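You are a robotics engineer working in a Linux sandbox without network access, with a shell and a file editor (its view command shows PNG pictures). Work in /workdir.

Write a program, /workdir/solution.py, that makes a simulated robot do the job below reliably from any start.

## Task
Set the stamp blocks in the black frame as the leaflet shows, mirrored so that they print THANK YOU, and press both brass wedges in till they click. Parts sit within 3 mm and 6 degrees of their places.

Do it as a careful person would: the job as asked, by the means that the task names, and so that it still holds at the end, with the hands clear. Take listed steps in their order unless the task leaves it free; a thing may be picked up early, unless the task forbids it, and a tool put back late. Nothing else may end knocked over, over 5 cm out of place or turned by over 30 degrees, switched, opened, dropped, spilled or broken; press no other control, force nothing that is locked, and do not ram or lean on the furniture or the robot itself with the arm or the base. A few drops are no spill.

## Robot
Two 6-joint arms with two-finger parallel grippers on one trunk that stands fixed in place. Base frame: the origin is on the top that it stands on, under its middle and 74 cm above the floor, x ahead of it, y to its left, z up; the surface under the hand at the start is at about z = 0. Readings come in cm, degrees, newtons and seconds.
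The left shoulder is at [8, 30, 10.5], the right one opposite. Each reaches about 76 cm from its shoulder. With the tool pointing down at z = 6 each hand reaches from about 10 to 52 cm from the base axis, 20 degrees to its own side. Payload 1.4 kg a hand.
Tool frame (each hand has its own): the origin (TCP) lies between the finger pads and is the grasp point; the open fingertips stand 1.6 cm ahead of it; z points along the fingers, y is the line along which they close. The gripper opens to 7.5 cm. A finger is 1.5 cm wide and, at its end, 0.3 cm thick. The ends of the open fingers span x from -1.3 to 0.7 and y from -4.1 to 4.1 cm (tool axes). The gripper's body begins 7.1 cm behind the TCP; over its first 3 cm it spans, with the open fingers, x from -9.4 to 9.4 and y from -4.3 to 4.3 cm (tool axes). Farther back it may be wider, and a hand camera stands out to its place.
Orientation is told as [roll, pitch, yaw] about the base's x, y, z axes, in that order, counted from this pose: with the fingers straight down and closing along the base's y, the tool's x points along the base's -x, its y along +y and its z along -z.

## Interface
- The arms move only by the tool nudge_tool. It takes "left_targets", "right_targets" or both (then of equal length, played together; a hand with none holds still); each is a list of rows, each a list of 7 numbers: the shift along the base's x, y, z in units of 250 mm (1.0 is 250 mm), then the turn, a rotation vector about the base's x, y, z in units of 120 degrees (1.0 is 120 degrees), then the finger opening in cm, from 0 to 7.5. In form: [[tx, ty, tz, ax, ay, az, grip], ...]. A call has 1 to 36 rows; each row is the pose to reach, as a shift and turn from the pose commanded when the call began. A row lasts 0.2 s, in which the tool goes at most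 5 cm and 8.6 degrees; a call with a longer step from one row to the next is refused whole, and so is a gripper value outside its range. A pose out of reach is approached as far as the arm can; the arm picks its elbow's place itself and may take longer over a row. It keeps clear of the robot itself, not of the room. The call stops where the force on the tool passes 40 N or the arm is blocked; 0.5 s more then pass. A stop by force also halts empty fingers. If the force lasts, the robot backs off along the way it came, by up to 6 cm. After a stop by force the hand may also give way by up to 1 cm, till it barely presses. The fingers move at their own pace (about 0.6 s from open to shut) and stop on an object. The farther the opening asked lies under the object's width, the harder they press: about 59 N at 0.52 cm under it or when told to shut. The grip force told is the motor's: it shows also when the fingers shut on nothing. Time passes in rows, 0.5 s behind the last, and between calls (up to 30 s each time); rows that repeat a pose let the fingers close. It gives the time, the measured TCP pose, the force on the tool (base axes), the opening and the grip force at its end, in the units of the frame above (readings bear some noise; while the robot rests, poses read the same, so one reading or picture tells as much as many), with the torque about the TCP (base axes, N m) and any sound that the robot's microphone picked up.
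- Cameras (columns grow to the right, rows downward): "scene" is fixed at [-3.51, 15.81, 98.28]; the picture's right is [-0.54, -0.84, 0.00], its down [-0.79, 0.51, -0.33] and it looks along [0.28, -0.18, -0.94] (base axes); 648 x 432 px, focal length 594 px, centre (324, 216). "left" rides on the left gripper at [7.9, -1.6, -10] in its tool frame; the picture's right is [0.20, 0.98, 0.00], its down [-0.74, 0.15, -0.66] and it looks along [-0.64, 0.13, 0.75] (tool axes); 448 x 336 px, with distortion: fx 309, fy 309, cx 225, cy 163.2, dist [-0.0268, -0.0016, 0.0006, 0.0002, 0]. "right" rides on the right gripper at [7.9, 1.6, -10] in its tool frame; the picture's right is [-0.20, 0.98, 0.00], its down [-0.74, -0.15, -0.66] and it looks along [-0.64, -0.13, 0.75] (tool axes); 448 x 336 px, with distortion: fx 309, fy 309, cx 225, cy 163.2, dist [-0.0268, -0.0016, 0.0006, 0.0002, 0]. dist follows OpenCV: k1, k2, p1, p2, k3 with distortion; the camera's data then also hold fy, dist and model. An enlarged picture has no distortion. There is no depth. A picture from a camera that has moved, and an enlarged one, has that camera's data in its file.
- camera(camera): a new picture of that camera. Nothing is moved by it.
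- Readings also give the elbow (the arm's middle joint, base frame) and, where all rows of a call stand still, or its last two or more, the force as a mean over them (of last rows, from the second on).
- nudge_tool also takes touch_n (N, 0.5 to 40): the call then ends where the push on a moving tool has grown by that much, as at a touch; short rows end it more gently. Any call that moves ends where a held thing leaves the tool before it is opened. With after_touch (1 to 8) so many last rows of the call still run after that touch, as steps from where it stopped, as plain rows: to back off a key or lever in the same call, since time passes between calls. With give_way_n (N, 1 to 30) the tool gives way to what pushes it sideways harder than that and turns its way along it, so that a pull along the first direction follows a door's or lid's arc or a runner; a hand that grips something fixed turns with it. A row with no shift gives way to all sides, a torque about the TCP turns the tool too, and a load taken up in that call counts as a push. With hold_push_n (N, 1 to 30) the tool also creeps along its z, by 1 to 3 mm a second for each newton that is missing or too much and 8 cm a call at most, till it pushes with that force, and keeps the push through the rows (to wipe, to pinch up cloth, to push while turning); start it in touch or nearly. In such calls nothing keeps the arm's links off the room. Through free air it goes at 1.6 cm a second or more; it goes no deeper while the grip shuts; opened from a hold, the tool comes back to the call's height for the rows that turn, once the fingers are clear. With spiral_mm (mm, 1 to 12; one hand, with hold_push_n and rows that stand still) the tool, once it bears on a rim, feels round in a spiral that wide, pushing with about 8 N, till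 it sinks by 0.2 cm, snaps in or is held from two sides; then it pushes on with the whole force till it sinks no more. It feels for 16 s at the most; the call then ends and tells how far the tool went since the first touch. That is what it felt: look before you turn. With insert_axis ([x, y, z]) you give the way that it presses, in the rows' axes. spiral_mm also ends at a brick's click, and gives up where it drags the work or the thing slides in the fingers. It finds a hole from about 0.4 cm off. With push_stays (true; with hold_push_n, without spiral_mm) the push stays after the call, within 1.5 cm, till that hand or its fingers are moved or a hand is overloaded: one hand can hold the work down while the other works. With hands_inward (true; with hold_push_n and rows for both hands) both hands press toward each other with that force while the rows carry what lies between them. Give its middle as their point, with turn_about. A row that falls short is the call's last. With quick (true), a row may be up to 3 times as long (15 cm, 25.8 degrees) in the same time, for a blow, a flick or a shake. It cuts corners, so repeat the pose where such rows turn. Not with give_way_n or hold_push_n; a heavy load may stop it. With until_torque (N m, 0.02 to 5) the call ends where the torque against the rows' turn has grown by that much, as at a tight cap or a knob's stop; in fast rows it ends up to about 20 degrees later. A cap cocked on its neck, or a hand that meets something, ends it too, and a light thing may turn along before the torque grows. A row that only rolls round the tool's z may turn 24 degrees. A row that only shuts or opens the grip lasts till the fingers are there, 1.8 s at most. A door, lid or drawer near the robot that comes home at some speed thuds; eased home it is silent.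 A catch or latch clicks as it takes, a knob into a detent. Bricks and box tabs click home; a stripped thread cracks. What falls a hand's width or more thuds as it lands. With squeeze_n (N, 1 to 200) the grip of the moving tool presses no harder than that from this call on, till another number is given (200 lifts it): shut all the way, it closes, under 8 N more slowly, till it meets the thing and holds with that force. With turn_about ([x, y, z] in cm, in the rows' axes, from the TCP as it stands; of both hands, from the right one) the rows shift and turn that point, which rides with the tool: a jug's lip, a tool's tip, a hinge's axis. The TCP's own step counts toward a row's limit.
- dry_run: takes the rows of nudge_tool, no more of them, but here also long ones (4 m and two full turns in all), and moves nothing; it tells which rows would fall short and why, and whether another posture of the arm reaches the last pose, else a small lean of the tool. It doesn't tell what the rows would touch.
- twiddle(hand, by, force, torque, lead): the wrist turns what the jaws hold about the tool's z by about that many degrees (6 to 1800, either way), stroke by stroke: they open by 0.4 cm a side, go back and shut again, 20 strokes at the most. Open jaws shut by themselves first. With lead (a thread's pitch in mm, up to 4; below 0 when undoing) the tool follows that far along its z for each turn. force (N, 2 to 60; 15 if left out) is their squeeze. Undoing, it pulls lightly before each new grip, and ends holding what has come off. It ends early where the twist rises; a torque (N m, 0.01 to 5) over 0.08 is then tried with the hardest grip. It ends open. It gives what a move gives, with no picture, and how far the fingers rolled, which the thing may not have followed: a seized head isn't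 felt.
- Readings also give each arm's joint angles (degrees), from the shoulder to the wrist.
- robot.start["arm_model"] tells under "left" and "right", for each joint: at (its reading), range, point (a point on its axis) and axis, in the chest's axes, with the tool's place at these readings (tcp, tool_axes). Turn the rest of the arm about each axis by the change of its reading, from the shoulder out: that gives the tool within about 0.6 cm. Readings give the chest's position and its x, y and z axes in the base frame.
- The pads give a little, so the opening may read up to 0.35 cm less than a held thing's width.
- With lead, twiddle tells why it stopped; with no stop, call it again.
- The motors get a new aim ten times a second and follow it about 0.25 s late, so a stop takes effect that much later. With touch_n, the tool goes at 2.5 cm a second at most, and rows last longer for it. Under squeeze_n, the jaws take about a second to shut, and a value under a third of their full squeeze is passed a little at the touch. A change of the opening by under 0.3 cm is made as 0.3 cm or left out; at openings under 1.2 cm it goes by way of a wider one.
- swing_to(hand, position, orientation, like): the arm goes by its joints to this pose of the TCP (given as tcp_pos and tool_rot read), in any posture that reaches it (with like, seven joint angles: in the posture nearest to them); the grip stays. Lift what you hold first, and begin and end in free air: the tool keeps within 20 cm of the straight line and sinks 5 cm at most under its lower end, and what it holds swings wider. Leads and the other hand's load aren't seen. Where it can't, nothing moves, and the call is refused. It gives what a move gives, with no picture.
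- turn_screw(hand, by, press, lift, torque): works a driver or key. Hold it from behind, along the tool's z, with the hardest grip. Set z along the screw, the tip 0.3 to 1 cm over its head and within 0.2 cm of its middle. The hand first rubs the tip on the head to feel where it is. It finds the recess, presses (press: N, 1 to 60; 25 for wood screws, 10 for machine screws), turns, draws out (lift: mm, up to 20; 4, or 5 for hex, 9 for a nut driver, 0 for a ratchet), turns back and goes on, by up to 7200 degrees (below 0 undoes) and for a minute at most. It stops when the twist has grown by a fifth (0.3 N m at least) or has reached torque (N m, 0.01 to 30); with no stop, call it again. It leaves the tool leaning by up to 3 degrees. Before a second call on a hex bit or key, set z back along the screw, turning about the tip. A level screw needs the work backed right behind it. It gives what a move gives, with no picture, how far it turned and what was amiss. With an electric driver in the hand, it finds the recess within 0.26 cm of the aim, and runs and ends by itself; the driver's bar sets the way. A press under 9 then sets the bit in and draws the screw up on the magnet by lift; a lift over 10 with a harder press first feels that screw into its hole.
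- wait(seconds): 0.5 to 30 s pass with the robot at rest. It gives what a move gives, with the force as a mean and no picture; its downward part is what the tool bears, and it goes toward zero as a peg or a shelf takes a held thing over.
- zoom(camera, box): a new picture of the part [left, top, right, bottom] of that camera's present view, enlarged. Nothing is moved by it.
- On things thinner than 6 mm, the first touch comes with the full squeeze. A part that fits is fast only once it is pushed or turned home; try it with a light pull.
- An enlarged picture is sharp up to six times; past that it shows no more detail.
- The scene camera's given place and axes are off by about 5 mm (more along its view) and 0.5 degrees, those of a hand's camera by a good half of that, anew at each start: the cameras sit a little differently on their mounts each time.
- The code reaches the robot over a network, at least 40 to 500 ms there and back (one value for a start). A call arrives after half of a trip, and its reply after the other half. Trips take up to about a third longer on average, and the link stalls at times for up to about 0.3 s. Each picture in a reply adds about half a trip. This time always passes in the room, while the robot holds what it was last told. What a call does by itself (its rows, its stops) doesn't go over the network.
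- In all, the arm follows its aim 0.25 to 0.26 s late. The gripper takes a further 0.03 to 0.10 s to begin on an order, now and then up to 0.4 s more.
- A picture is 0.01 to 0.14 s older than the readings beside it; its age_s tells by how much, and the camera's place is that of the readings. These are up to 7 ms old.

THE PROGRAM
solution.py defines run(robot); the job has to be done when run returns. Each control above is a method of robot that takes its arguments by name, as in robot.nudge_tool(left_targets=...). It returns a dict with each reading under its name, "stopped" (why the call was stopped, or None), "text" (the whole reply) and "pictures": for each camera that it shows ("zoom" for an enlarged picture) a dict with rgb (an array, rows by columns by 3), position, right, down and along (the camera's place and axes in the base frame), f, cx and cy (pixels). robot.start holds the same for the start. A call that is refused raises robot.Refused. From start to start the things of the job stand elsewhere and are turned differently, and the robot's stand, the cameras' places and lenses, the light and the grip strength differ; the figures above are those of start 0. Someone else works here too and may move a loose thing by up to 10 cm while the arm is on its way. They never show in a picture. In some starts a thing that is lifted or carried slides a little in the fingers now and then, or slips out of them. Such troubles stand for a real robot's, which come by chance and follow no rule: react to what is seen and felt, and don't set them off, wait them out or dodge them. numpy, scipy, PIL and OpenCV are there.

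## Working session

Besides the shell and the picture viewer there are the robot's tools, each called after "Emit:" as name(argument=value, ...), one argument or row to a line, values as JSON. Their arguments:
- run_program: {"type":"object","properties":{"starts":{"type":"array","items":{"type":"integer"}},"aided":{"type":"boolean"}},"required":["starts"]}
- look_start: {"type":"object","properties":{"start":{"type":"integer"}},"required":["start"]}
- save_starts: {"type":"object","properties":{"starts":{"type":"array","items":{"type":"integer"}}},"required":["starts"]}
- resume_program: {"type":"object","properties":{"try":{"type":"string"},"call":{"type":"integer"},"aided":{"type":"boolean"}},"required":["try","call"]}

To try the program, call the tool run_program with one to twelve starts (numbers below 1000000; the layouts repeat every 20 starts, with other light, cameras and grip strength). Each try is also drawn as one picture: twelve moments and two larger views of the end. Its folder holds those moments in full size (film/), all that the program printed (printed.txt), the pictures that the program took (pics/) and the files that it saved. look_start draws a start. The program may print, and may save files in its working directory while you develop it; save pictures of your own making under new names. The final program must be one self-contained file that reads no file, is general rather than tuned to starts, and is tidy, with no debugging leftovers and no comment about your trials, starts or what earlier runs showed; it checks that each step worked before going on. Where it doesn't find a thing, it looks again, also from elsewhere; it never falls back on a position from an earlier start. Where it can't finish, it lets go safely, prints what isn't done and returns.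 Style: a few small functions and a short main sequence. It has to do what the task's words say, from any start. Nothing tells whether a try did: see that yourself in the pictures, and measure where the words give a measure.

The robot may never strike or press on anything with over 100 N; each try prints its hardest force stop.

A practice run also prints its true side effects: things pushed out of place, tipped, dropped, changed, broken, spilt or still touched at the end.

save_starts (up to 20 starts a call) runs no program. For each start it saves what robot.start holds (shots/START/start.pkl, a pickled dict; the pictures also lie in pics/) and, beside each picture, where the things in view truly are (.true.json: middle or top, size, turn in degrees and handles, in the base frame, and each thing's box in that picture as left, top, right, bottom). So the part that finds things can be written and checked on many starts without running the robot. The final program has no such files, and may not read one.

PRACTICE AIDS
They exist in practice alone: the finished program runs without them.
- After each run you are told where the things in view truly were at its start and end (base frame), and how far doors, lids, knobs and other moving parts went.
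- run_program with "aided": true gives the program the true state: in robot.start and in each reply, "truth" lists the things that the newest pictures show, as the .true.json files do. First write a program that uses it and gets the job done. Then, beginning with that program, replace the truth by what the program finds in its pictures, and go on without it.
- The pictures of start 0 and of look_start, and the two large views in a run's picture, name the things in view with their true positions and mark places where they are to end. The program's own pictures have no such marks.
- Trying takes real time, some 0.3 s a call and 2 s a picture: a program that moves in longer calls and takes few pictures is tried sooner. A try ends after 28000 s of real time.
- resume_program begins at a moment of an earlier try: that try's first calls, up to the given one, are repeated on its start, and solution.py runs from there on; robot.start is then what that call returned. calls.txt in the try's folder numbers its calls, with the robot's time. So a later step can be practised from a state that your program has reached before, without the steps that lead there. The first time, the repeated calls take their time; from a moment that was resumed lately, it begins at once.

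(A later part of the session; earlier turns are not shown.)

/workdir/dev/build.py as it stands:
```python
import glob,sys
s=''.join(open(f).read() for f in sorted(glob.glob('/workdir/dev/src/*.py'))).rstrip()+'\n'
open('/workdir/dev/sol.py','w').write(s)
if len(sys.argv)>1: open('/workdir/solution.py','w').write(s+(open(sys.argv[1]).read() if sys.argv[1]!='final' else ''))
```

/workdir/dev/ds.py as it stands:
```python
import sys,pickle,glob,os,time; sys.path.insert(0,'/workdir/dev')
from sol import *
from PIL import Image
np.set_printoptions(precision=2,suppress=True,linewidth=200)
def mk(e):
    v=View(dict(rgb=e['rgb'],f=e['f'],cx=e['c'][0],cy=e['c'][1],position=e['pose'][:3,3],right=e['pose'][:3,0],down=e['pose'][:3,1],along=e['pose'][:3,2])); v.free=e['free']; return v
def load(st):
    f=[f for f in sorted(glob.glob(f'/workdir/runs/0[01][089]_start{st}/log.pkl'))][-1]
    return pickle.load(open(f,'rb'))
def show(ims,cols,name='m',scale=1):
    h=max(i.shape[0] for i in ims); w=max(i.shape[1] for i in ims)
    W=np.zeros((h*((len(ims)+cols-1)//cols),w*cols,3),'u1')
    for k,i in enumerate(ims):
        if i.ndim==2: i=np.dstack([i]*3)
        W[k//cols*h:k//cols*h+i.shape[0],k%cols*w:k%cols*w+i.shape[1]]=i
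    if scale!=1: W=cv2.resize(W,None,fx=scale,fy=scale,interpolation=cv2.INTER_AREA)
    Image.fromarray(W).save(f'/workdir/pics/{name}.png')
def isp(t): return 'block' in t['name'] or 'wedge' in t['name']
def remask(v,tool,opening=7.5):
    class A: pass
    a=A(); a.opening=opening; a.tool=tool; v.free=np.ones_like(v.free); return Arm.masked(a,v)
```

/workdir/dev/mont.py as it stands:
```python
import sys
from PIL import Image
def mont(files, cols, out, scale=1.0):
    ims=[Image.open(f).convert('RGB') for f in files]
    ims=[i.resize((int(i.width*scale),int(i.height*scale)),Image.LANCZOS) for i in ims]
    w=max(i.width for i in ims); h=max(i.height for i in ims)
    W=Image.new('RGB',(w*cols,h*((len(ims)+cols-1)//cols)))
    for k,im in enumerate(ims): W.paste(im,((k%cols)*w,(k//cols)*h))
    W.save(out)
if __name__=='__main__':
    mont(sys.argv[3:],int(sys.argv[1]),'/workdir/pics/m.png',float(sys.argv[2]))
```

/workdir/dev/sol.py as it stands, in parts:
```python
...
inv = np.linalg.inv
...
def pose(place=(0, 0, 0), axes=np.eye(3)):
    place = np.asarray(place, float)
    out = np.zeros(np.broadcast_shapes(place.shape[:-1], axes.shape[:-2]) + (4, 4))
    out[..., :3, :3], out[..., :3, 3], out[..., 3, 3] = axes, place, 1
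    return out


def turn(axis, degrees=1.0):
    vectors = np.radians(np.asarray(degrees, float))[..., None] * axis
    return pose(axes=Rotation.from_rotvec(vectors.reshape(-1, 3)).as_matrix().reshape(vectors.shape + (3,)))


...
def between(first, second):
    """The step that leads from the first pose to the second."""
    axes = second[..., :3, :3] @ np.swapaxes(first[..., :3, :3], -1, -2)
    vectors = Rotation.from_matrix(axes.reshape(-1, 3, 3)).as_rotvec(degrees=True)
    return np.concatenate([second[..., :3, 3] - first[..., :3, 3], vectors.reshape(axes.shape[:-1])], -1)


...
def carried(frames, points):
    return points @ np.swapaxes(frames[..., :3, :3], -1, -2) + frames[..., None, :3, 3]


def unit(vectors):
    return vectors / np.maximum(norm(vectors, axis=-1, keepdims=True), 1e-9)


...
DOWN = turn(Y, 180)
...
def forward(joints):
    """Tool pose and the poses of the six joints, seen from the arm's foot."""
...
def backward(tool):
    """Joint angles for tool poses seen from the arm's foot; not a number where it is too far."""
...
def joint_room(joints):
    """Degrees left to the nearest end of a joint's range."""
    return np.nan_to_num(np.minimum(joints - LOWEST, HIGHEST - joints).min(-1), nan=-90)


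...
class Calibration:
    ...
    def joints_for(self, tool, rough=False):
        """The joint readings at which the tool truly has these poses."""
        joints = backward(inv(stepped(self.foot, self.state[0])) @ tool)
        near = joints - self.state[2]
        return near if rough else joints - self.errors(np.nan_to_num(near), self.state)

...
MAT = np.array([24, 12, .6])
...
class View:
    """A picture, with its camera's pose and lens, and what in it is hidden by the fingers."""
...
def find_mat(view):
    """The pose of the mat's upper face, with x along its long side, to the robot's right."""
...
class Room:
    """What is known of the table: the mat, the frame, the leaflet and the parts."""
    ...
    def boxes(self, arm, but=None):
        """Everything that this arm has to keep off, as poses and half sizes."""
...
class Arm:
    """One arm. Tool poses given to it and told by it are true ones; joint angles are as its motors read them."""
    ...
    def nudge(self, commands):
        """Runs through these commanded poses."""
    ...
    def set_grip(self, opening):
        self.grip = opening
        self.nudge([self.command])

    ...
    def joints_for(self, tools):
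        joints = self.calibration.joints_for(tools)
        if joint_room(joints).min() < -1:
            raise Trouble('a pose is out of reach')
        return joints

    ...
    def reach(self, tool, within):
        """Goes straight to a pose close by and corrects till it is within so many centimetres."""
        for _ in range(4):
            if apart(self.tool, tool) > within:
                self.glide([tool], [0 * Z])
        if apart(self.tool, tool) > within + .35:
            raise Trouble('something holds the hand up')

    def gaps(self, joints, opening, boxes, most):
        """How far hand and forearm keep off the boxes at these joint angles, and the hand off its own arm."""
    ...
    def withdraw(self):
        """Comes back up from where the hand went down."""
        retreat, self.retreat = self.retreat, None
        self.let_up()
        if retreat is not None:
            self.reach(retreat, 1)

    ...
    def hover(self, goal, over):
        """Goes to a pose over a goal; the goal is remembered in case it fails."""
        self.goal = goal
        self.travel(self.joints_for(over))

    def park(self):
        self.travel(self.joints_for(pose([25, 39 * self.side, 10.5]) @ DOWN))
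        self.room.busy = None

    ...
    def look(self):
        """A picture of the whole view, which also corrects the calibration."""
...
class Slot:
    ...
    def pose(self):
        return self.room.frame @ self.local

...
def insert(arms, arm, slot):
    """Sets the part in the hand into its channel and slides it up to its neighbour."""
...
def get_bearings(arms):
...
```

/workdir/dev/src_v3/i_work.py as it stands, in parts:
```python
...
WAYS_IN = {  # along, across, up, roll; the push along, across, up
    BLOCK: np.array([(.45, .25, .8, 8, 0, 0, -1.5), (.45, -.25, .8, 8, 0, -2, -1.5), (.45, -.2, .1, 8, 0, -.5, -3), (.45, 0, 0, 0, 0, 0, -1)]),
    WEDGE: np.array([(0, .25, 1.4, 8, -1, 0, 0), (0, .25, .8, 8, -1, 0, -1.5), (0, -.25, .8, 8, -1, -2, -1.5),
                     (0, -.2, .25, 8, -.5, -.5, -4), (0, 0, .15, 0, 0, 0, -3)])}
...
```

```bash
cd /workdir && ls dev runs/014_start0; sed -n '/^def run/,$p' runs/014_start0/solution.py | tail -60; cat dev/t_plan3.py
```

```text
dev:
__pycache__
a1.py
a2.py
a3.py
a4.py
a5.py
a6.py
a7.py
build.py
cal.pkl
checks.pkl
dbg.py
dry.pkl
ds.py
finds.pkl
finds_out.pkl
gly.pkl
grid0.py
kin0.py
l2.pkl
loads.pkl
mar.pkl
mont.py
or.pkl
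plot.py
rec.pkl
sol.py
sp.pkl
src
src_v1
src_v2
src_v3
t_chk.py
t_chk2.py
t_col.py
t_dim.py
t_dry.py
t_dry2.py
t_dry3.py
t_dry4.py
t_find.py
t_find2.py
t_fit.py
t_fr.py
t_fric.py
t_fric2.py
t_gl.py
t_gly.py
t_ins.py
t_k.py
t_load.py
t_load2.py
t_load3.py
t_lock.py
t_mar.py
t_mar2.py
t_mar3.py
t_or.py
t_or2.py
t_or3.py
t_plan.py
t_plan2.py
t_plan3.py
t_rec.py
t_rec2.py
t_sp.py
t_wd.py
t_wd2.py
up.pkl
x_dbg.py
x_dry.py
x_fric.py
x_probe.py
x_sink.py
x_stiff.py
x_survey.py

runs/014_start0:
calls.txt
dry.pkl
film
film.png
pics
printed.txt
solution.py
def run(robot):
    room = Room(find_mat(View(robot.start['pictures']['scene'])))
    arms = [Arm(robot, name, room) for name in ('left', 'right')]
    try:
        for arm in arms:
            arm.park()
        room.views.append(View(robot.camera(camera='scene')['pictures']['scene']))
        survey(arms, lambda: False)
        room.find_frame()
        room.find_leaflet()
        for row, index in np.ndindex(2, 6):
            fill(arms, Slot(room, row, index))
        room.busy.park()
    except Trouble as trouble:
        print('Not done:', trouble)


import pickle
def run(robot):
    rng = np.random.default_rng(int(robot.start['left_tcp_pos'][2] * 100))
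    room = Room(pose([28, 0, .6]))
    arms = [Arm(robot, name, room) for name in ('left', 'right')]
    for a in arms: a.park()
    log = []
    for k in range(260):
        a = arms[k % 2]
        while True:
            low = rng.random() < .7
            T = pose([rng.uniform(6, 45), a.side * rng.uniform(-25, 30), rng.uniform(2, 6) if low else rng.uniform(6, 16)]) @ turn(Z, rng.uniform(-180, 180)) @ turn(Y, rng.uniform(0, 55)) @ turn(Z, rng.choice([0, 180])) @ DOWN
            q = backward(inv(a.foot) @ T)
            if joint_room(q) > 2 and (a.side * q[0] < -55 or q[1] < -15 or T[0, 3] < 18): break
        qs = a.joints + np.linspace(0, 1, 31)[1:, None] * (q - a.joints)
        steps = between(a.reading, a.foot @ forward(qs)[0]) / np.repeat([25, 120], 3)
        try: t = robot.dry_run(**{a.name + '_targets': np.c_[steps, np.full(len(steps), 7.5)].tolist()})['text']
        except robot.Refused as e: t = 'REFUSED ' + str(e)
        log.append((a.name, a.foot, qs, t))
    pickle.dump(log, open('dry.pkl', 'wb'))
from t_plan import *
room,arms=world(2); arm=arms[0]
print(arm.foot[:3,3]); out=[]
for p in room.parts:
    if p.place[0]<15 and p.place[1]>20:
        print(p.name,p.pose[:3].round(2))
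        tools=p.pose@GRIPS[p.shape][0]; lean=np.degrees(np.arccos(-tools[:,2,2].clip(-1,1)))
        J=arm.calibration.joints_for(np.array([tools,backed_off(tools)]),rough=True); jr=joint_room(J).min(0)
        ok=(lean<70)&(jr>0); tools=tools[ok]; j=J[0,ok]; op=width(p.shape,GRIPS[p.shape][0][ok])+PLAY
        g,o=arm.gaps(j,op,room.boxes(arm,p),.5)
        T,K=forward(j+arm.calibration.state[2]); up=hand_gaps(inv(K[:,1])@T,op,[UPPER_ARM_BOX],3)
        F=np.min([clearance(T@pose(np.multiply.outer(op/2*s,Y)),FINGER*[1,s,1,1],[FOOT_LINE],9) for s in (1,-1)],0)-6
        i=np.argsort(-o-99*(g>0))[:10]
        print(np.c_[lean[ok]*np.sign(-tools[:,2,0]),jr[ok],g,o,up,F,j][i])
        out.append((j[i],op[i]))
pickle.dump(out,open('l2.pkl','wb'))
```

```bash
cd /workdir && python3 - <<'E'
import pickle
L=pickle.load(open('runs/014_start0/dry.pkl','rb'))
for l in L[:14]: print(l[0],l[2][-1].round(),l[3][:600].replace('\n',' // '))
E
cat dev/t_dry4.py; cat dev/t_plan.py
```

```text
left [-62.  14. 124.  80.  -6.   8.] every row is in reach
right [ 69. -23. 128.  77.  -4.  61.] every row is in reach
left [-57.  32.  83.  77. -11.  43.] every row is in reach
right [ 91.  18. 121.  65. -18.  34.] every row is in reach
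left [-81.  22.  98.  51.  20.  67.] every row is in reach
right [ 76.  41.  73.  42.  -5. -11.] every row is in reach
left [-55. -15. 129.  67.  -8.  76.] every row is in reach
right [ 64.  29. 103.  75.  22. -37.] every row is in reach
left [-68.  23.  98.  42.  34.  62.] every row is in reach
right [86. 17. 83. 79.  1. 80.] every row is in reach
left [-96.   5. 123.  71.  15. -36.] every row is in reach
right [56. 23. 93. 48. 18. 48.] every row is in reach
left [-88.  59.  55.  83.  34. -62.] left hand would fall short: row 29, 30 (row 29: the arm would meet the other arm; short by 0.9 cm and 2.0 degrees; no clear posture reaches the last pose from here; it does with the tool turned by [-11.0, -5.0, -9.0] degrees about the base axes)
right [  26.  -15.  112.   84.   -1. -112.] every row is in reach
from ds import *
ok,bad=pickle.load(open('dry.pkl','rb'))
class R: start=pickle.load(open('/workdir/shots/0/start.pkl','rb'))
room=Room(pose([28,0,.6])@turn(Z,-90)); a=Arm(R,'left',room); a.calibration.state*=0
B=room.boxes(a)[3:7]
gb,ob=a.gaps(bad,7.5,B,3); go,oo=a.gaps(ok,7.5,B,3)
m=gb>.1; print((~m).sum(),np.percentile(ob[m],[5,25,50,75,90,95,100]), [(t,(oo<t).sum()) for t in (-1,-.5,0,1,2)],(go<0).sum())
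print(np.c_[bad,gb,ob][m&(ob>1.5)])
from ds import *
from multiprocessing import Pool
import sol
cv2.setNumThreads(1)
class R: pass
def true_part(t,W):
    """pose guess from truth (lying parts: from fits)"""
def world(st):
    D=load(st); S=pickle.load(open(f'/workdir/shots/{st}/start.pkl','rb')); r=R(); r.start=S
    room=Room(D['mat']); room.views=[remask(mk(e),e['tool']) for e in D['log']]; room.find_frame(); room.find_leaflet()
    last={}
    for x in pickle.load(open('mar.pkl','rb')):
        if x['st']==st and not x['rej']: last[x['i']]=x
    for x in last.values():
        p=Part(WEDGE if x['name']=='wedge' else BLOCK,D['W']@x['pose']); p.evidence=x['ev']; p.evidence[0,NAMES.index(x['name']) if p.shape is BLOCK else 0]+=2; room.parts.append(p)
    return room,[Arm(r,n,room) for n in ('left','right')]
def one(st):
    room,arms=world(st); out=[]; U=[]; loose=list(room.parts)
    for ri,row in enumerate(ROWS):
        for k,name in enumerate(row):
            c=[p for p in loose if p.name==name] or [p for p in loose if p.shape is (WEDGE if k==5 else BLOCK) and p.name=='K']
            slot=Slot(room,ri,k)
            if not c:
                p=Part(BLOCK,slot.pose); p.seated=True; room.parts.append(p); continue
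            p=c[0]; loose.remove(p); slot.name=p.name; s=f'{name}'; t0=time.time()
            for n in range(5):
                try:
                    arm,tool=choose_grip(arms,p,slot); arm.load=p; arm.hold=inv(tool)@p.pose
                    goal=choose_place(arms,arm,slot); fin=goal is None; goal=slot.pose if fin else goal; T=goal@inv(arm.hold); arm.load=None
                except Trouble as e: s+=' !!'+str(e)+str(p.place); break
                ln=lambda T: np.degrees(np.arccos(-T[2,2].clip(-1,1)))*np.sign(-T[2,0])
                s+=f' {arm.name[0]}{ln(tool):.0f}>{ln(T):.0f}'; g=inv(p.pose)@tool; U.append((p.shape is WEDGE,np.abs(g[:3,1]).argmax(),fin,*np.round(carried(g,np.array([[.07,0,1.1]]))[0],1)+0)); p.pose=goal
                if fin: break
            p.pose=slot.pose; p.seated=True; out.append((s,n,time.time()-t0))
    return out,U
if __name__=='__main__':
    print({k.half[0]:len(v[0]) for k,v in GRIPS.items()})
    O=Pool(2).map(one,range(20))
    O=[o[0] for o in O]
    for st,o in enumerate(O): print(st,' | '.join(x[0] for x in o if x[1]>0 or '!' in x[0] or '45' in x[0]))
    A=np.array([x[1:] for o in O for x in o]); print(np.bincount(A[:,0].astype(int)),A[:,1].mean(),A[:,1].max())
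```

```bash
cd /workdir && cat > dev/x_geo.py <<'E'

import pickle, os
def dry(robot, arms, seed):
    rng = np.random.default_rng(seed); log = []
    for a in arms: a.park()
    for k in range(1300):
        a = arms[k % 2]
        while True:
            r, az = rng.uniform(4, 19), np.radians(rng.uniform(-110, 30) * a.side)
            out = np.array([np.cos(az), np.sin(az), 0])
            T = pose(a.foot[:3, 3] + r * out + .5 * Z) @ turn(Z, rng.uniform(-180, 180)) @ turn(Y, rng.uniform(0, 55)) @ turn(Z, rng.uniform(-180, 180)) @ DOWN
            way = (Z * rng.uniform(0, 10) + out * rng.uniform(0, 10)); way = 11 * unit(way)
            Ts = pose(np.linspace(1, 0, 23)[:, None] * way) @ T
            q = backward(inv(a.foot) @ Ts)
            if joint_room(q).min() > 2 and a.gaps(q[:1], 7.5, [], 3)[1][0] > .5 and a.gaps(q[-1:], 7.5, [], 3)[1][0] < 1: break
        qs = np.r_[a.joints + np.linspace(0, 1, 14)[1:-1, None] * (q[0] - a.joints), q]
        steps = between(a.command, a.foot @ forward(qs)[0]) / np.repeat([25, 120], 3); grip = rng.choice([3., 3., 7.5])
        try: t = robot.dry_run(**{a.name + '_targets': np.c_[steps, np.full(len(steps), grip)].tolist()})['text']
        except robot.Refused as e: t = 'REFUSED ' + str(e)
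        log.append((a.name, a.foot, qs, grip, t))
        if k == 650:
            for a in arms: a.set_grip(3.)
    pickle.dump(log, open('dry.pkl', 'wb'))

def touch(robot, arms):
    room = arms[0].room; get_bearings(arms); log = []; rng = np.random.default_rng(1)
    texts = []
    class Rb:
        Refused = robot.Refused
        def __getattr__(s, n):
            def call(**k):
                x = getattr(robot, n)(**k); texts.append(x); return x
            return call
    for arm in arms:
        arm.robot = Rb()
        for lean, roll, op in ((-42, 0, 3.1), (-55, 0, 3.1), (-70, 0, 3.1), (-45, 15, 3.1), (-45, -15, 3.1), (-45, 15, 7.5), (57, 0, 3.1), (70, 0, 3.1), (60, 15, 3.1), (60, -15, 3.1)):
            corner = np.array([[-9.6, 4.6, -6], [-9.6, -4.6, -6]] if lean < 0 else [[9.9, 2.9, -9.8], [9.9, -2.9, -9.8]])
            n = 30000
            T = pose(np.c_[rng.uniform(15, 45, n), rng.uniform(-35, 35, n), np.zeros(n)]) @ turn(Z, rng.uniform(-180, 180, n)) @ turn(X, roll) @ turn(Y, -lean) @ DOWN
            C = carried(T, corner); T[:, 2, 3] = .6 - C[..., 2].min(1)
            ok = (np.abs(carried(inv(room.mat), C)[..., :2]) < MAT[:2] - 2).all((1, 2)); T = T[ok]
            q = arm.calibration.joints_for(T); q2 = arm.calibration.joints_for(pose(5 * Z) @ T); ok = (joint_room(q) > 8) & (joint_room(q2) > 4); T, q = T[ok], q[ok]
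            if not len(T): continue
            g, own = arm.gaps(q, op, room.boxes(arm)[2:], 3); best = np.minimum(g, own).argmax()
            if min(g[best], own[best]) < 1.5: continue
            T = T[best]
            try:
                arm.hover(T, pose(4 * Z) @ T); arm.look(); arm.retreat = pose(4 * Z) @ T; arm.set_grip(op); arm.reach(pose(2 * Z) @ T, .3)
                c0 = arm.command; rows = []
                for d in np.arange(.3, 4.3, .3):
                    arm.nudge([pose(-d * Z) @ c0] * 2); x = texts[-1]
                    rows.append((d, arm.tool, x[arm.name + '_contact_force'], x[arm.name + '_moment'], [l for l in x['text'].splitlines() if 'leant' in l]))
                    if x[arm.name + '_contact_force'][2] > 9: break
                arm.nudge([c0] * 2); log.append((arm.name, lean, roll, op, rows)); arm.withdraw()
            except Trouble as e: print(lean, roll, e)
            pickle.dump(log, open('touch.pkl', 'wb'))

def run(robot):
    room = Room(find_mat(View(robot.start['pictures']['scene'])))
    arms = [Arm(robot, name, room) for name in ('left', 'right')]
    st = int(os.getcwd().split('start')[-1])
    dry(robot, arms, st) if st in (13, 14) else touch(robot, arms)
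E
python3 dev/build.py dev/x_geo.py; python3 - <<'E'
import sys; sys.path.insert(0,'/workdir/dev')
from sol import *
T=turn(Y,-50)@DOWN; print(T[:3,:3].round(2), np.sign(-T[2,0]))
E
```

```text
[[-0.64  0.    0.77]
 [ 0.    1.    0.  ]
 [-0.77  0.   -0.64]] 1.0
```

Emit:
run_program(
  starts=[13,14,9,12,4],
)

```text
start 13: the program ran to its end; ended at 635 s after 1304 calls; force stops 0; side effects: none; picture: runs/018_start13/film.png
truly, at the start (base frame, cm): letter block middle [40.6, 1.5, 1.9], turned 143.0 degrees; letter block middle [47.8, -15.2, 0.8], turned 84.0 degrees; letter block middle [35.3, -10.5, 1.9], turned 135.0 degrees; letter block middle [34.1, 8.3, 1.9], turned 32.0 degrees; letter block middle [39.1, 27.4, 1.3], turned 72.0 degrees; flower block middle [42.0, -24.9, 1.9], turned 137.0 degrees; letter block middle [46.7, 13.3, 1.3], turned -116.0 degrees; letter block middle [23.3, 11.8, 1.9], turned -10.0 degrees; letter block middle [31.6, -22.1, 1.9], turned -9.0 degrees; heart block middle [28.0, -15.3, 1.9], turned 81.0 degrees; brass wedge middle [29.4, 24.1, 0.9], turned 90.0 degrees; brass wedge middle [23.3, -10.1, 1.3], turned 69.0 degrees; stamp frame middle [31.0, -1.0, 1.7], turned -90.0 degrees; craft mat middle [32.5, -1.0, 0.3], turned -90.0 degrees; leaflet middle [59.6, -0.3, 13.3], turned -91.0 degrees
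truly, at the end (base frame, cm): letter block middle [40.6, 1.5, 1.9], turned 143.0 degrees; letter block middle [47.8, -15.2, 0.8], turned 84.0 degrees; letter block middle [35.3, -10.5, 1.9], turned 135.0 degrees; letter block middle [34.1, 8.3, 1.9], turned 32.0 degrees; letter block middle [39.1, 27.4, 1.3], turned 72.0 degrees; flower block middle [42.0, -24.9, 1.9], turned 137.0 degrees; letter block middle [46.7, 13.3, 1.3], turned -116.0 degrees; letter block middle [23.3, 11.8, 1.9], turned -10.0 degrees; letter block middle [31.6, -22.1, 1.9], turned -9.0 degrees; heart block middle [28.0, -15.3, 1.9], turned 81.0 degrees; brass wedge middle [29.4, 24.1, 0.9], turned 90.0 degrees; brass wedge middle [23.3, -10.1, 1.3], turned 69.0 degrees; stamp frame middle [31.0, -1.0, 1.7], turned -90.0 degrees; craft mat middle [32.5, -1.0, 0.3], turned -90.0 degrees

start 14: the program ran to its end; ended at 331 s after 1304 calls; force stops 0; side effects: none; picture: runs/018_start14/film.png
truly, at the start (base frame, cm): letter block middle [38.6, 10.1, 1.9], turned 140.0 degrees; letter block middle [40.4, 5.0, 1.6], turned -127.0 degrees; letter block middle [40.9, -7.7, 1.3], turned 174.0 degrees; letter block middle [24.8, 16.2, 1.9], turned -95.0 degrees; letter block middle [21.0, -18.9, 1.9], turned -113.0 degrees; flower block middle [17.4, 6.0, 1.9], turned 162.0 degrees; letter block middle [39.3, -13.5, 1.9], turned -116.0 degrees; letter block middle [16.2, -20.8, 1.9], turned 81.0 degrees; heart block middle [27.3, -17.7, 1.9], turned -79.0 degrees; brass wedge middle [24.3, 8.5, 1.3], turned 37.0 degrees; brass wedge middle [19.3, 17.2, 1.3], turned 16.0 degrees; craft mat middle [27.5, -6.0, 0.3], turned -90.0 degrees; stamp frame middle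 [26.0, -6.0, 1.7], turned -90.0 degrees; leaflet middle [55.1, -0.6, 13.3], turned -96.0 degrees
truly, at the end (base frame, cm): letter block middle [38.6, 10.1, 1.9], turned 140.0 degrees; letter block middle [40.4, 5.0, 1.6], turned -127.0 degrees; letter block middle [40.9, -7.7, 1.3], turned 174.0 degrees; letter block middle [24.8, 16.2, 1.9], turned -95.0 degrees; flower block middle [17.4, 6.0, 1.9], turned 162.0 degrees; letter block middle [39.3, -13.5, 1.9], turned -116.0 degrees; letter block middle [30.8, -28.9, 1.9], turned -88.0 degrees; brass wedge middle [24.3, 8.5, 1.3], turned 37.0 degrees; brass wedge middle [19.3, 17.2, 1.3], turned 16.0 degrees; stamp frame middle [26.0, -6.0, 1.7], turned -90.0 degrees; craft mat middle [27.5, -6.0, 0.3], turned -90.0 degrees

start 9: the program ran to its end; ended at 607 s after 411 calls; force stops 0; side effects: none; picture: runs/018_start9/film.png
truly, at the start (base frame, cm): letter block middle [45.4, 22.3, 1.3], turned -3.0 degrees; letter block middle [38.7, -0.3, 1.9], turned -179.0 degrees; letter block middle [46.1, -4.5, 1.0], turned 111.0 degrees; letter block middle [25.3, 13.3, 1.9], turned 171.0 degrees; letter block middle [21.3, 25.2, 1.9], turned 76.0 degrees; flower block middle [36.7, -18.8, 1.9], turned -52.0 degrees; letter block middle [41.8, 3.7, 1.9], turned -57.0 degrees; letter block middle [30.2, 16.5, 1.9], turned 62.0 degrees; letter block middle [26.3, -11.1, 1.9], turned -30.0 degrees; brass wedge middle [23.4, 2.6, 1.3], turned 109.0 degrees; brass wedge middle [26.7, 29.4, 0.8], turned 74.0 degrees; craft mat middle [32.5, 4.0, 0.3], turned -90.0 degrees; stamp frame middle [31.0, 4.0, 1.7], turned -90.0 degrees; leaflet middle [61.5, -2.8, 13.3], turned -99.0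 degrees
truly, at the end (base frame, cm): letter block middle [45.4, 22.3, 1.3], turned -3.0 degrees; letter block middle [38.7, -0.3, 1.9], turned -179.0 degrees; letter block middle [25.3, 13.3, 1.9], turned 171.0 degrees; letter block middle [21.3, 25.2, 1.9], turned 76.0 degrees; flower block middle [36.7, -18.8, 1.9], turned -53.0 degrees; letter block middle [30.2, 16.5, 1.9], turned 62.0 degrees; heart block middle [32.7, -17.8, 1.9], turned -153.0 degrees; brass wedge middle [23.4, 2.6, 1.3], turned 109.0 degrees; brass wedge middle [26.6, 29.5, 0.8], turned 74.0 degrees; leaflet middle [61.5, -2.8, 13.3], turned -99.0 degrees; craft mat middle [32.5, 4.0, 0.3], turned -90.0 degrees; stamp frame middle [31.0, 4.0, 1.7], turned -90.0 degrees
-45 15 something holds the hand up

start 12: the program ran to its end; ended at 627 s after 422 calls; force stops 0; side effects: none; picture: runs/018_start12/film.png
truly, at the start (base frame, cm): letter block middle [40.5, -19.0, 1.9], turned -41.0 degrees; letter block middle [46.8, 9.4, 1.0], turned 84.0 degrees; letter block middle [43.6, -2.3, 1.9], turned 101.0 degrees; letter block middle [24.2, 26.2, 0.8], turned 17.0 degrees; letter block middle [28.8, 21.3, 1.9], turned -166.0 degrees; flower block middle [41.7, -23.8, 1.9], turned 108.0 degrees; letter block middle [38.8, 0.6, 1.9], turned -146.0 degrees; letter block middle [22.5, -11.0, 1.9], turned 96.0 degrees; letter block middle [18.7, 13.1, 1.0], turned -88.0 degrees; heart block middle [31.1, -10.4, 1.9], turned 9.0 degrees; brass wedge middle [26.1, -16.7, 1.3], turned 84.0 degrees; brass wedge middle [29.7, 11.6, 1.3], turned -177.0 degrees; stamp frame middle [31.0, -1.0, 1.7], turned -90.0 degrees; craft mat middle [32.5, -1.0, 0.3],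 turned -90.0 degrees; leaflet middle [63.0, -5.7, 13.3], turned -100.0 degrees
truly, at the end (base frame, cm): letter block middle [40.5, -19.0, 1.9], turned -41.0 degrees; letter block middle [46.8, 9.4, 1.0], turned 84.0 degrees; letter block middle [43.6, -2.3, 1.9], turned 101.0 degrees; letter block middle [24.2, 26.2, 0.8], turned 17.0 degrees; letter block middle [28.8, 21.3, 1.9], turned -166.0 degrees; flower block middle [41.7, -23.8, 1.9], turned 108.0 degrees; letter block middle [38.8, 0.6, 1.9], turned -146.0 degrees; letter block middle [22.5, -11.0, 1.9], turned 96.0 degrees; letter block middle [18.7, 13.1, 1.0], turned -88.0 degrees; heart block middle [31.1, -10.4, 1.9], turned 9.0 degrees; brass wedge middle [29.7, 11.6, 1.3], turned -177.0 degrees; craft mat middle [32.5, -1.0, 0.3], turned -90.0 degrees; stamp frame middle [31.0, -1.0, 1.7], turned -90.0 degrees; leaflet middle [63.0, -5.7, 13.3], turned -100.0 degrees

start 4: the program ran to its end; ended at 570 s after 409 calls; force stops 0; side effects: none; picture: runs/018_start4/film.png
truly, at the start (base frame, cm): letter block middle [41.2, -13.1, 1.9], turned 42.0 degrees; letter block middle [47.2, -13.0, 1.0], turned 80.0 degrees; letter block middle [42.5, 8.7, 1.9], turned 45.0 degrees; letter block middle [27.1, 10.9, 1.9], turned 62.0 degrees; letter block middle [23.4, -2.5, 1.9], turned -93.0 degrees; flower block middle [25.9, 4.1, 1.9], turned -41.0 degrees; letter block middle [47.9, 4.0, 1.3], turned -53.0 degrees; letter block middle [26.4, -20.5, 1.9], turned -141.0 degrees; letter block middle [40.2, -32.2, 1.0], turned 168.0 degrees; heart block middle [32.9, 4.9, 1.9], turned -153.0 degrees; brass wedge middle [21.9, 8.3, 1.3], turned -13.0 degrees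; brass wedge middle [39.4, 19.2, 0.9], turned 30.0 degrees; stamp frame middle [31.0, -6.0, 1.7], turned -90.0 degrees; craft mat middle [32.5, -6.0, 0.3], turned -90.0 degrees; leaflet middle [63.7, -1.9, 13.3], turned -88.0 degrees
truly, at the end (base frame, cm): letter block middle [42.5, 8.7, 1.9], turned 45.0 degrees; letter block middle [27.1, 10.9, 1.9], turned 62.0 degrees; letter block middle [23.4, -2.5, 1.9], turned -93.0 degrees; flower block middle [25.9, 4.1, 1.9], turned -41.0 degrees; letter block middle [47.9, 4.0, 1.3], turned -53.0 degrees; letter block middle [26.4, -20.5, 1.9], turned -141.0 degrees; letter block middle [40.2, -32.2, 1.0], turned 168.0 degrees; heart block middle [32.9, 4.9, 1.9], turned -153.0 degrees; brass wedge middle [21.9, 8.3, 1.2], turned -13.0 degrees; brass wedge middle [39.5, 19.5, 0.7], turned -139.0 degrees; craft mat middle [32.5, -6.0, 0.3], turned -90.0 degrees; stamp frame middle [31.0, -6.0, 1.7], turned -90.0 degrees; leaflet middle [63.7, -1.9, 13.3], turned -88.0 degrees
```

```bash
cd /workdir && cat > dev/t_touch.py <<'E'
from ds import *
np.set_printoptions(precision=2,suppress=True,linewidth=200)
for st in (9,12,4):
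    for name,lean,roll,op,rows in pickle.load(open(f'../runs/018_start{st}/touch.pkl','rb')):
        corner=np.array([[-9.6,4.6,-6],[-9.6,-4.6,-6]] if lean<0 else [[9.9,2.9,-9.8],[9.9,-2.9,-9.8]])
        h=np.array([carried(r[1],corner)[:,2].min()-.6 for r in rows]); F=np.array([r[2][2] for r in rows])
        print(st,name[0],lean,roll,op,' '.join('%.2f(%.0f%s)'%(a,f,'L'+r[4][0].split()[2][0]+r[4][0].split()[-2] if r[4] else '') for a,f,r in zip(h,F,rows)))
E
cd dev && python3 t_touch.py
```

```text
9 l -42 0 3.1 1.70(0) 1.39(0) 1.07(1) 0.87(2) 0.48(1) 0.44(5) 0.43(8) 0.40(9) 0.36(12)
9 l -55 0 3.1 1.74(1) 1.40(0) 1.23(2) 0.89(1) 0.47(0) 0.31(2) 0.27(4) 0.26(5) 0.28(6) 0.25(8) 0.23(10)
9 l -70 0 3.1 1.75(1) 1.50(1) 1.10(1) 0.76(1) 0.48(0) 0.26(-1) 0.06(2) 0.06(2) 0.04(4) 0.02(8) -0.01(12)
9 l -45 15 3.1 1.68(1) 1.38(1) 1.03(1) 0.79(1) 0.43(0) 0.21(1) 0.11(4) 0.09(7) 0.08(10)
9 l -45 -15 3.1 1.73(0) 1.42(1) 1.14(0) 0.77(1) 0.40(1) 0.16(1) 0.11(4) 0.11(6) 0.10(8) 0.09(8) 0.06(13)
9 l -45 15 7.5 1.83(0) 1.53(1) 1.13(-0) 0.76(1) 0.67(2) 0.66(6) 0.63(6) 0.62(10)
9 l 57 0 3.1 1.51(1) 1.30(0) 1.07(1) 0.71(1) 0.37(1) 0.07(1) -0.18(1) -0.36(3) -0.37(5) -0.39(10)
9 l 70 0 3.1 1.63(1) 1.24(1) 0.96(1) 0.68(1) 0.37(1) 0.13(1) -0.09(6) -0.11(5) -0.12(9) -0.16(13)
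9 l 60 15 3.1 1.67(1) 1.45(1) 1.21(0) 0.97(1) 0.65(0) 0.28(1) -0.10(1) -0.41(0) -0.67(0) -0.71(4) -0.74(8) -0.76(10)
9 l 60 -15 3.1 1.81(0) 1.38(2) 1.13(0) 0.82(-0) 0.49(1) 0.22(1) -0.09(0) -0.41(2) -0.70(1) -0.91(-0) -1.18(1) -1.31(3) -1.34(8) -1.38(9)
9 r -42 0 3.1 1.66(0) 1.46(1) 1.14(0) 0.73(0) 0.45(1) 0.45(2) 0.45(5) 0.40(7) 0.38(8) 0.36(9) 0.31(10)
9 r -55 0 3.1 1.75(1) 1.49(1) 1.17(0) 0.93(0) 0.49(1) 0.31(2) 0.28(3) 0.25(4) 0.23(7) 0.24(8) 0.20(10)
9 r -70 0 3.1 1.65(0) 1.31(-0) 1.10(-0) 0.80(1) 0.41(1) 0.05(0) 0.04(2) 0.01(3) -0.01(5) -0.07(6) -0.12(6) -0.13(8) -0.15(10)
9 r -45 15 3.1 1.55(0) 1.28(0) 1.03(1) 0.75(0) 0.35(0) 0.22(1) 0.17(4) 0.18(5) 0.15(6) 0.13(8) 0.10(8) 0.06(9)
9 r -45 -15 3.1 1.56(1) 1.36(1) 1.01(-0) 0.66(1) 0.51(2) 0.19(2) 0.17(4) 0.15(6) 0.12(8) 0.10(8) 0.07(11)
9 r 57 0 3.1 1.69(1) 1.58(-0) 1.52(0) 1.12(-0) 0.79(0) 0.49(1) 0.24(0) -0.09(-0) -0.29(1) -0.34(4) -0.34(5) -0.38(6) -0.40(8) -0.45(9)
9 r 70 0 3.1 1.87(1) 1.67(-0) 1.32(1) 1.02(1) 0.66(1) 0.30(1) -0.04(2) -0.08(4) -0.10(5) -0.11(6) -0.12(8) -0.15(10)
9 r 60 15 3.1 1.77(1) 1.43(1) 1.13(1) 0.82(1) 0.48(0) 0.16(1) -0.25(0) -0.52(0) -0.69(1) -1.04(0) -1.28(1) -1.38(2) -1.40(3) -1.42(6)
9 r 60 -15 3.1 1.68(1) 1.42(0) 1.13(0) 0.83(0) 0.49(1) 0.18(1) -0.10(1) -0.37(1) -0.62(1) -0.65(3) -0.67(4) -0.69(6) -0.70(8) -0.72(8)
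12 l -42 0 3.1 1.64(1) 1.34(1) 0.94(1) 0.58(1) 0.44(0) 0.28(2) 0.29(3) 0.27(6) 0.25(8) 0.23(9)
12 l -55 0 3.1 1.75(0) 1.42(0) 1.13(1) 0.89(0) 0.56(0) 0.31(0) 0.20(4) 0.19(6) 0.17(7) 0.14(8) 0.14(9)
12 l -70 0 3.1 1.74(0) 1.47(-0) 1.13(-0) 0.68(1) 0.52(0) 0.28(-0) -0.03(1) -0.09(3) -0.12(5) -0.14(6) -0.16(7) -0.16(8) -0.23(10)
12 l -45 15 3.1 1.74(-1) 1.51(1) 1.13(0) 0.84(0) 0.57(0) 0.29(-0) 0.12(3) 0.10(5) 0.08(6) 0.05(9) 0.03(11)
12 l -45 -15 3.1 1.69(1) 1.36(0) 1.09(0) 0.89(0) 0.54(-1) 0.23(1) 0.08(4) 0.10(5) 0.07(6) 0.06(6) 0.04(9) 0.03(9)
12 l -45 15 7.5 1.56(0) 1.39(0) 1.07(1) 0.78(2) 0.66(4) 0.63(4) 0.61(8) 0.58(7) 0.56(14)
12 l 57 0 3.1 1.68(-0) 1.48(1) 1.18(0) 0.85(2) 0.57(0) 0.19(1) -0.13(2) -0.34(1) -0.40(3) -0.39(5) -0.42(6) -0.44(8) -0.48(12)
12 l 70 0 3.1 1.62(1) 1.36(2) 0.98(1) 0.70(1) 0.47(2) 0.18(1) -0.13(1) -0.16(4) -0.19(7) -0.19(8) -0.23(12)
12 l 60 15 3.1 1.75(1) 1.42(-0) 1.15(0) 0.89(-0) 0.57(-0) 0.31(0) -0.04(1) -0.44(0) -0.69(1) -0.72(2) -0.74(4) -0.76(5) -0.78(7) -0.79(9)
12 l 60 -15 3.1 1.74(1) 1.38(1) 1.16(1) 0.83(1) 0.50(2) 0.18(0) -0.15(0) -0.39(0) -0.76(1) -0.95(1) -1.37(1) -1.43(3) -1.46(6) -1.47(6)
12 r -42 0 3.1 1.75(0) 1.39(1) 1.12(1) 0.79(2) 0.50(2) 0.48(4) 0.45(7) 0.42(10)
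12 r -55 0 3.1 1.60(-1) 1.30(2) 0.96(1) 0.76(-0) 0.38(-0) 0.33(4) 0.31(5) 0.29(6) 0.28(9)
12 r -70 0 3.1 1.77(1) 1.38(1) 1.03(1) 0.79(0) 0.27(1) 0.13(1) 0.10(1) 0.13(2) 0.08(3) 0.04(3) 0.06(4) -0.00(4) 0.00(5) -0.02(6)
12 r -45 15 3.1 1.66(1) 1.35(1) 0.97(1) 0.70(1) 0.41(-1) 0.22(2) 0.20(4) 0.21(5) 0.18(9) 0.15(9)
12 r -45 -15 3.1 1.52(1) 1.30(1) 0.97(1) 0.72(1) 0.44(1) 0.13(2) 0.13(6) 0.09(14)
12 r -45 15 7.5 1.67(1) 1.36(0) 1.12(0) 0.82(2) 0.82(4) 0.79(6) 0.77(8) 0.77(9)
12 r 57 0 3.1 1.67(0) 1.36(1) 1.15(1) 0.89(1) 0.58(1) 0.24(0) -0.14(0) -0.28(3) -0.29(5) -0.33(9)
12 r 70 0 3.1 1.69(1) 1.38(1) 1.07(1) 0.74(0) 0.48(0) 0.15(1) 0.04(2) 0.02(6) 0.01(8) 0.01(8) -0.01(10)
12 r 60 15 3.1 1.79(0) 1.40(0) 1.11(-0) 0.79(1) 0.46(0) 0.17(1) -0.16(1) -0.45(0) -0.74(2) -1.10(0) -1.23(5) -1.24(6) -1.24(9) -1.24(10)
12 r 60 -15 3.1 1.70(2) 1.51(1) 1.13(1) 0.83(2) 0.48(0) 0.19(0) -0.12(0) -0.42(1) -0.62(2) -0.65(6) -0.66(10)
4 l -42 0 3.1 1.82(0) 1.68(1) 1.38(0) 1.10(1) 0.80(1) 0.53(1) 0.48(3) 0.48(6) 0.46(8) 0.46(10)
4 l -55 0 3.1 1.58(1) 1.26(0) 1.02(0) 0.65(1) 0.38(1) 0.34(4) 0.33(6) 0.33(5) 0.32(8) 0.29(10)
4 l -70 0 3.1 1.53(0) 1.31(0) 0.97(0) 0.75(0) 0.39(2) 0.20(0) 0.10(5) 0.09(4) 0.05(7) 0.02(8) 0.00(11)
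4 l -45 15 3.1 1.68(-0) 1.43(1) 1.05(0) 0.71(0) 0.47(0) 0.24(1) 0.24(3) 0.22(5) 0.22(8) 0.20(9)
4 l -45 -15 3.1 1.71(1) 1.34(1) 1.16(1) 0.82(-1) 0.60(1) 0.27(1) 0.22(2) 0.21(4) 0.20(6) 0.19(6) 0.17(8) 0.14(9) 0.13(10)
4 l -45 15 7.5 1.68(-0) 1.36(0) 1.07(0) 0.81(-0) 0.75(4) 0.73(5) 0.71(7) 0.69(9) 0.72(8) 0.68(13)
4 l 57 0 3.1 1.61(-1) 1.41(1) 1.10(1) 0.71(1) 0.45(1) 0.10(2) -0.16(0) -0.27(3) -0.29(5) -0.31(7) -0.33(8) -0.35(10)
4 l 70 0 3.1 1.65(-1) 1.28(1) 0.96(0) 0.73(0) 0.39(-0) 0.11(0) 0.01(2) -0.00(4) -0.03(8) -0.03(10)
4 l 60 15 3.1 1.59(1) 1.37(0) 0.94(1) 0.70(1) 0.43(1) 0.11(2) -0.26(1) -0.50(0) -0.67(2) -0.69(5) -0.69(8) -0.71(9)
4 l 60 -15 3.1 1.63(-0) 1.30(1) 1.01(1) 0.66(0) 0.42(2) 0.09(1) -0.13(0) -0.51(1) -0.77(1) -1.01(1) -1.28(1) -1.29(4) -1.32(7) -1.32(11)
4 r -42 0 3.1 1.70(1) 1.39(2) 1.06(1) 0.74(1) 0.51(-0) 0.44(3) 0.43(2) 0.40(7) 0.34(9) 0.33(10)
4 r -55 0 3.1 1.68(1) 1.40(0) 1.01(1) 0.69(-0) 0.50(1) 0.31(0) 0.25(4) 0.22(6) 0.21(6) 0.14(9)
4 r -70 0 3.1 1.57(-0) 1.31(-0) 1.00(0) 0.65(0) 0.33(1) 0.10(2) 0.08(3) 0.06(4) -0.00(8) -0.03(7) -0.07(10)
4 r -45 15 3.1 1.70(1) 1.41(0) 1.07(1) 0.79(1) 0.49(0) 0.20(2) 0.18(4) 0.15(6) 0.13(9) 0.08(12)
4 r -45 -15 3.1 1.60(1) 1.40(0) 1.05(-0) 0.72(1) 0.47(0) 0.16(2) 0.15(4) 0.13(6) 0.12(8) 0.09(8) 0.04(12)
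4 r -45 15 7.5 1.71(1) 1.48(1) 1.16(2) 0.85(1) 0.68(2) 0.66(4) 0.64(6) 0.61(7) 0.59(9)
4 r 57 0 3.1 1.54(1) 1.27(1) 1.01(1) 0.78(1) 0.43(0) 0.08(2) -0.22(1) -0.30(4) -0.33(6) -0.36(6) -0.41(11)
4 r 70 0 3.1 1.55(1) 1.26(0) 0.93(1) 0.68(1) 0.37(3) 0.07(0) 0.01(4) -0.02(5) -0.07(7) -0.09(11)
4 r 60 15 3.1 1.66(2) 1.36(1) 1.08(1) 0.79(0) 0.45(1) 0.20(1) -0.13(0) -0.46(0) -0.70(1) -0.99(1) -1.34(2) -1.36(3) -1.34(4) -1.39(7)
4 r 60 -15 3.1 1.68(1) 1.35(1) 1.11(1) 0.74(1) 0.45(1) 0.11(0) -0.16(0) -0.51(1) -0.64(2) -0.67(7) -0.69(9) -0.73(12)
```

```bash
cd /workdir
python3 - <<'E'
import json,glob
for st in (5,6):
    for f in sorted(glob.glob(f'/workdir/shots/{st}/pics/*scene*.true.json')):
        J=json.load(open(f)); J=J if isinstance(J,list) else J.get('things',J)
        for t in J:
            if 'leaflet' in t['name']: print(st,t)
E
ls shots/5/pics; python3 dev/mont.py 2 1 runs/017_start5/film/07_504s.png runs/017_start6/film/05*.png shots/5/pics/000_scene.png shots/6/pics/000_scene.png
```

```text
5 {'name': 'leaflet', 'centre': [56.6, -6.0, 13.3], 'size': [42.0, 19.3, 26.5], 'yaw': -94.0, 'tilt': 0, 'foot_top_z': [0.0, 26.5], 'box': [42, 0, 330, 258]}
6 {'name': 'leaflet', 'centre': [52.8, -2.9, 13.3], 'size': [42.0, 19.3, 26.5], 'yaw': -98.0, 'tilt': 0, 'foot_top_z': [0.0, 26.5], 'box': [205, 0, 468, 131]}
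000_left.json
000_left.png
000_left.true.json
000_right.json
000_right.png
000_right.true.json
000_scene.json
000_scene.png
000_scene.true.json
```

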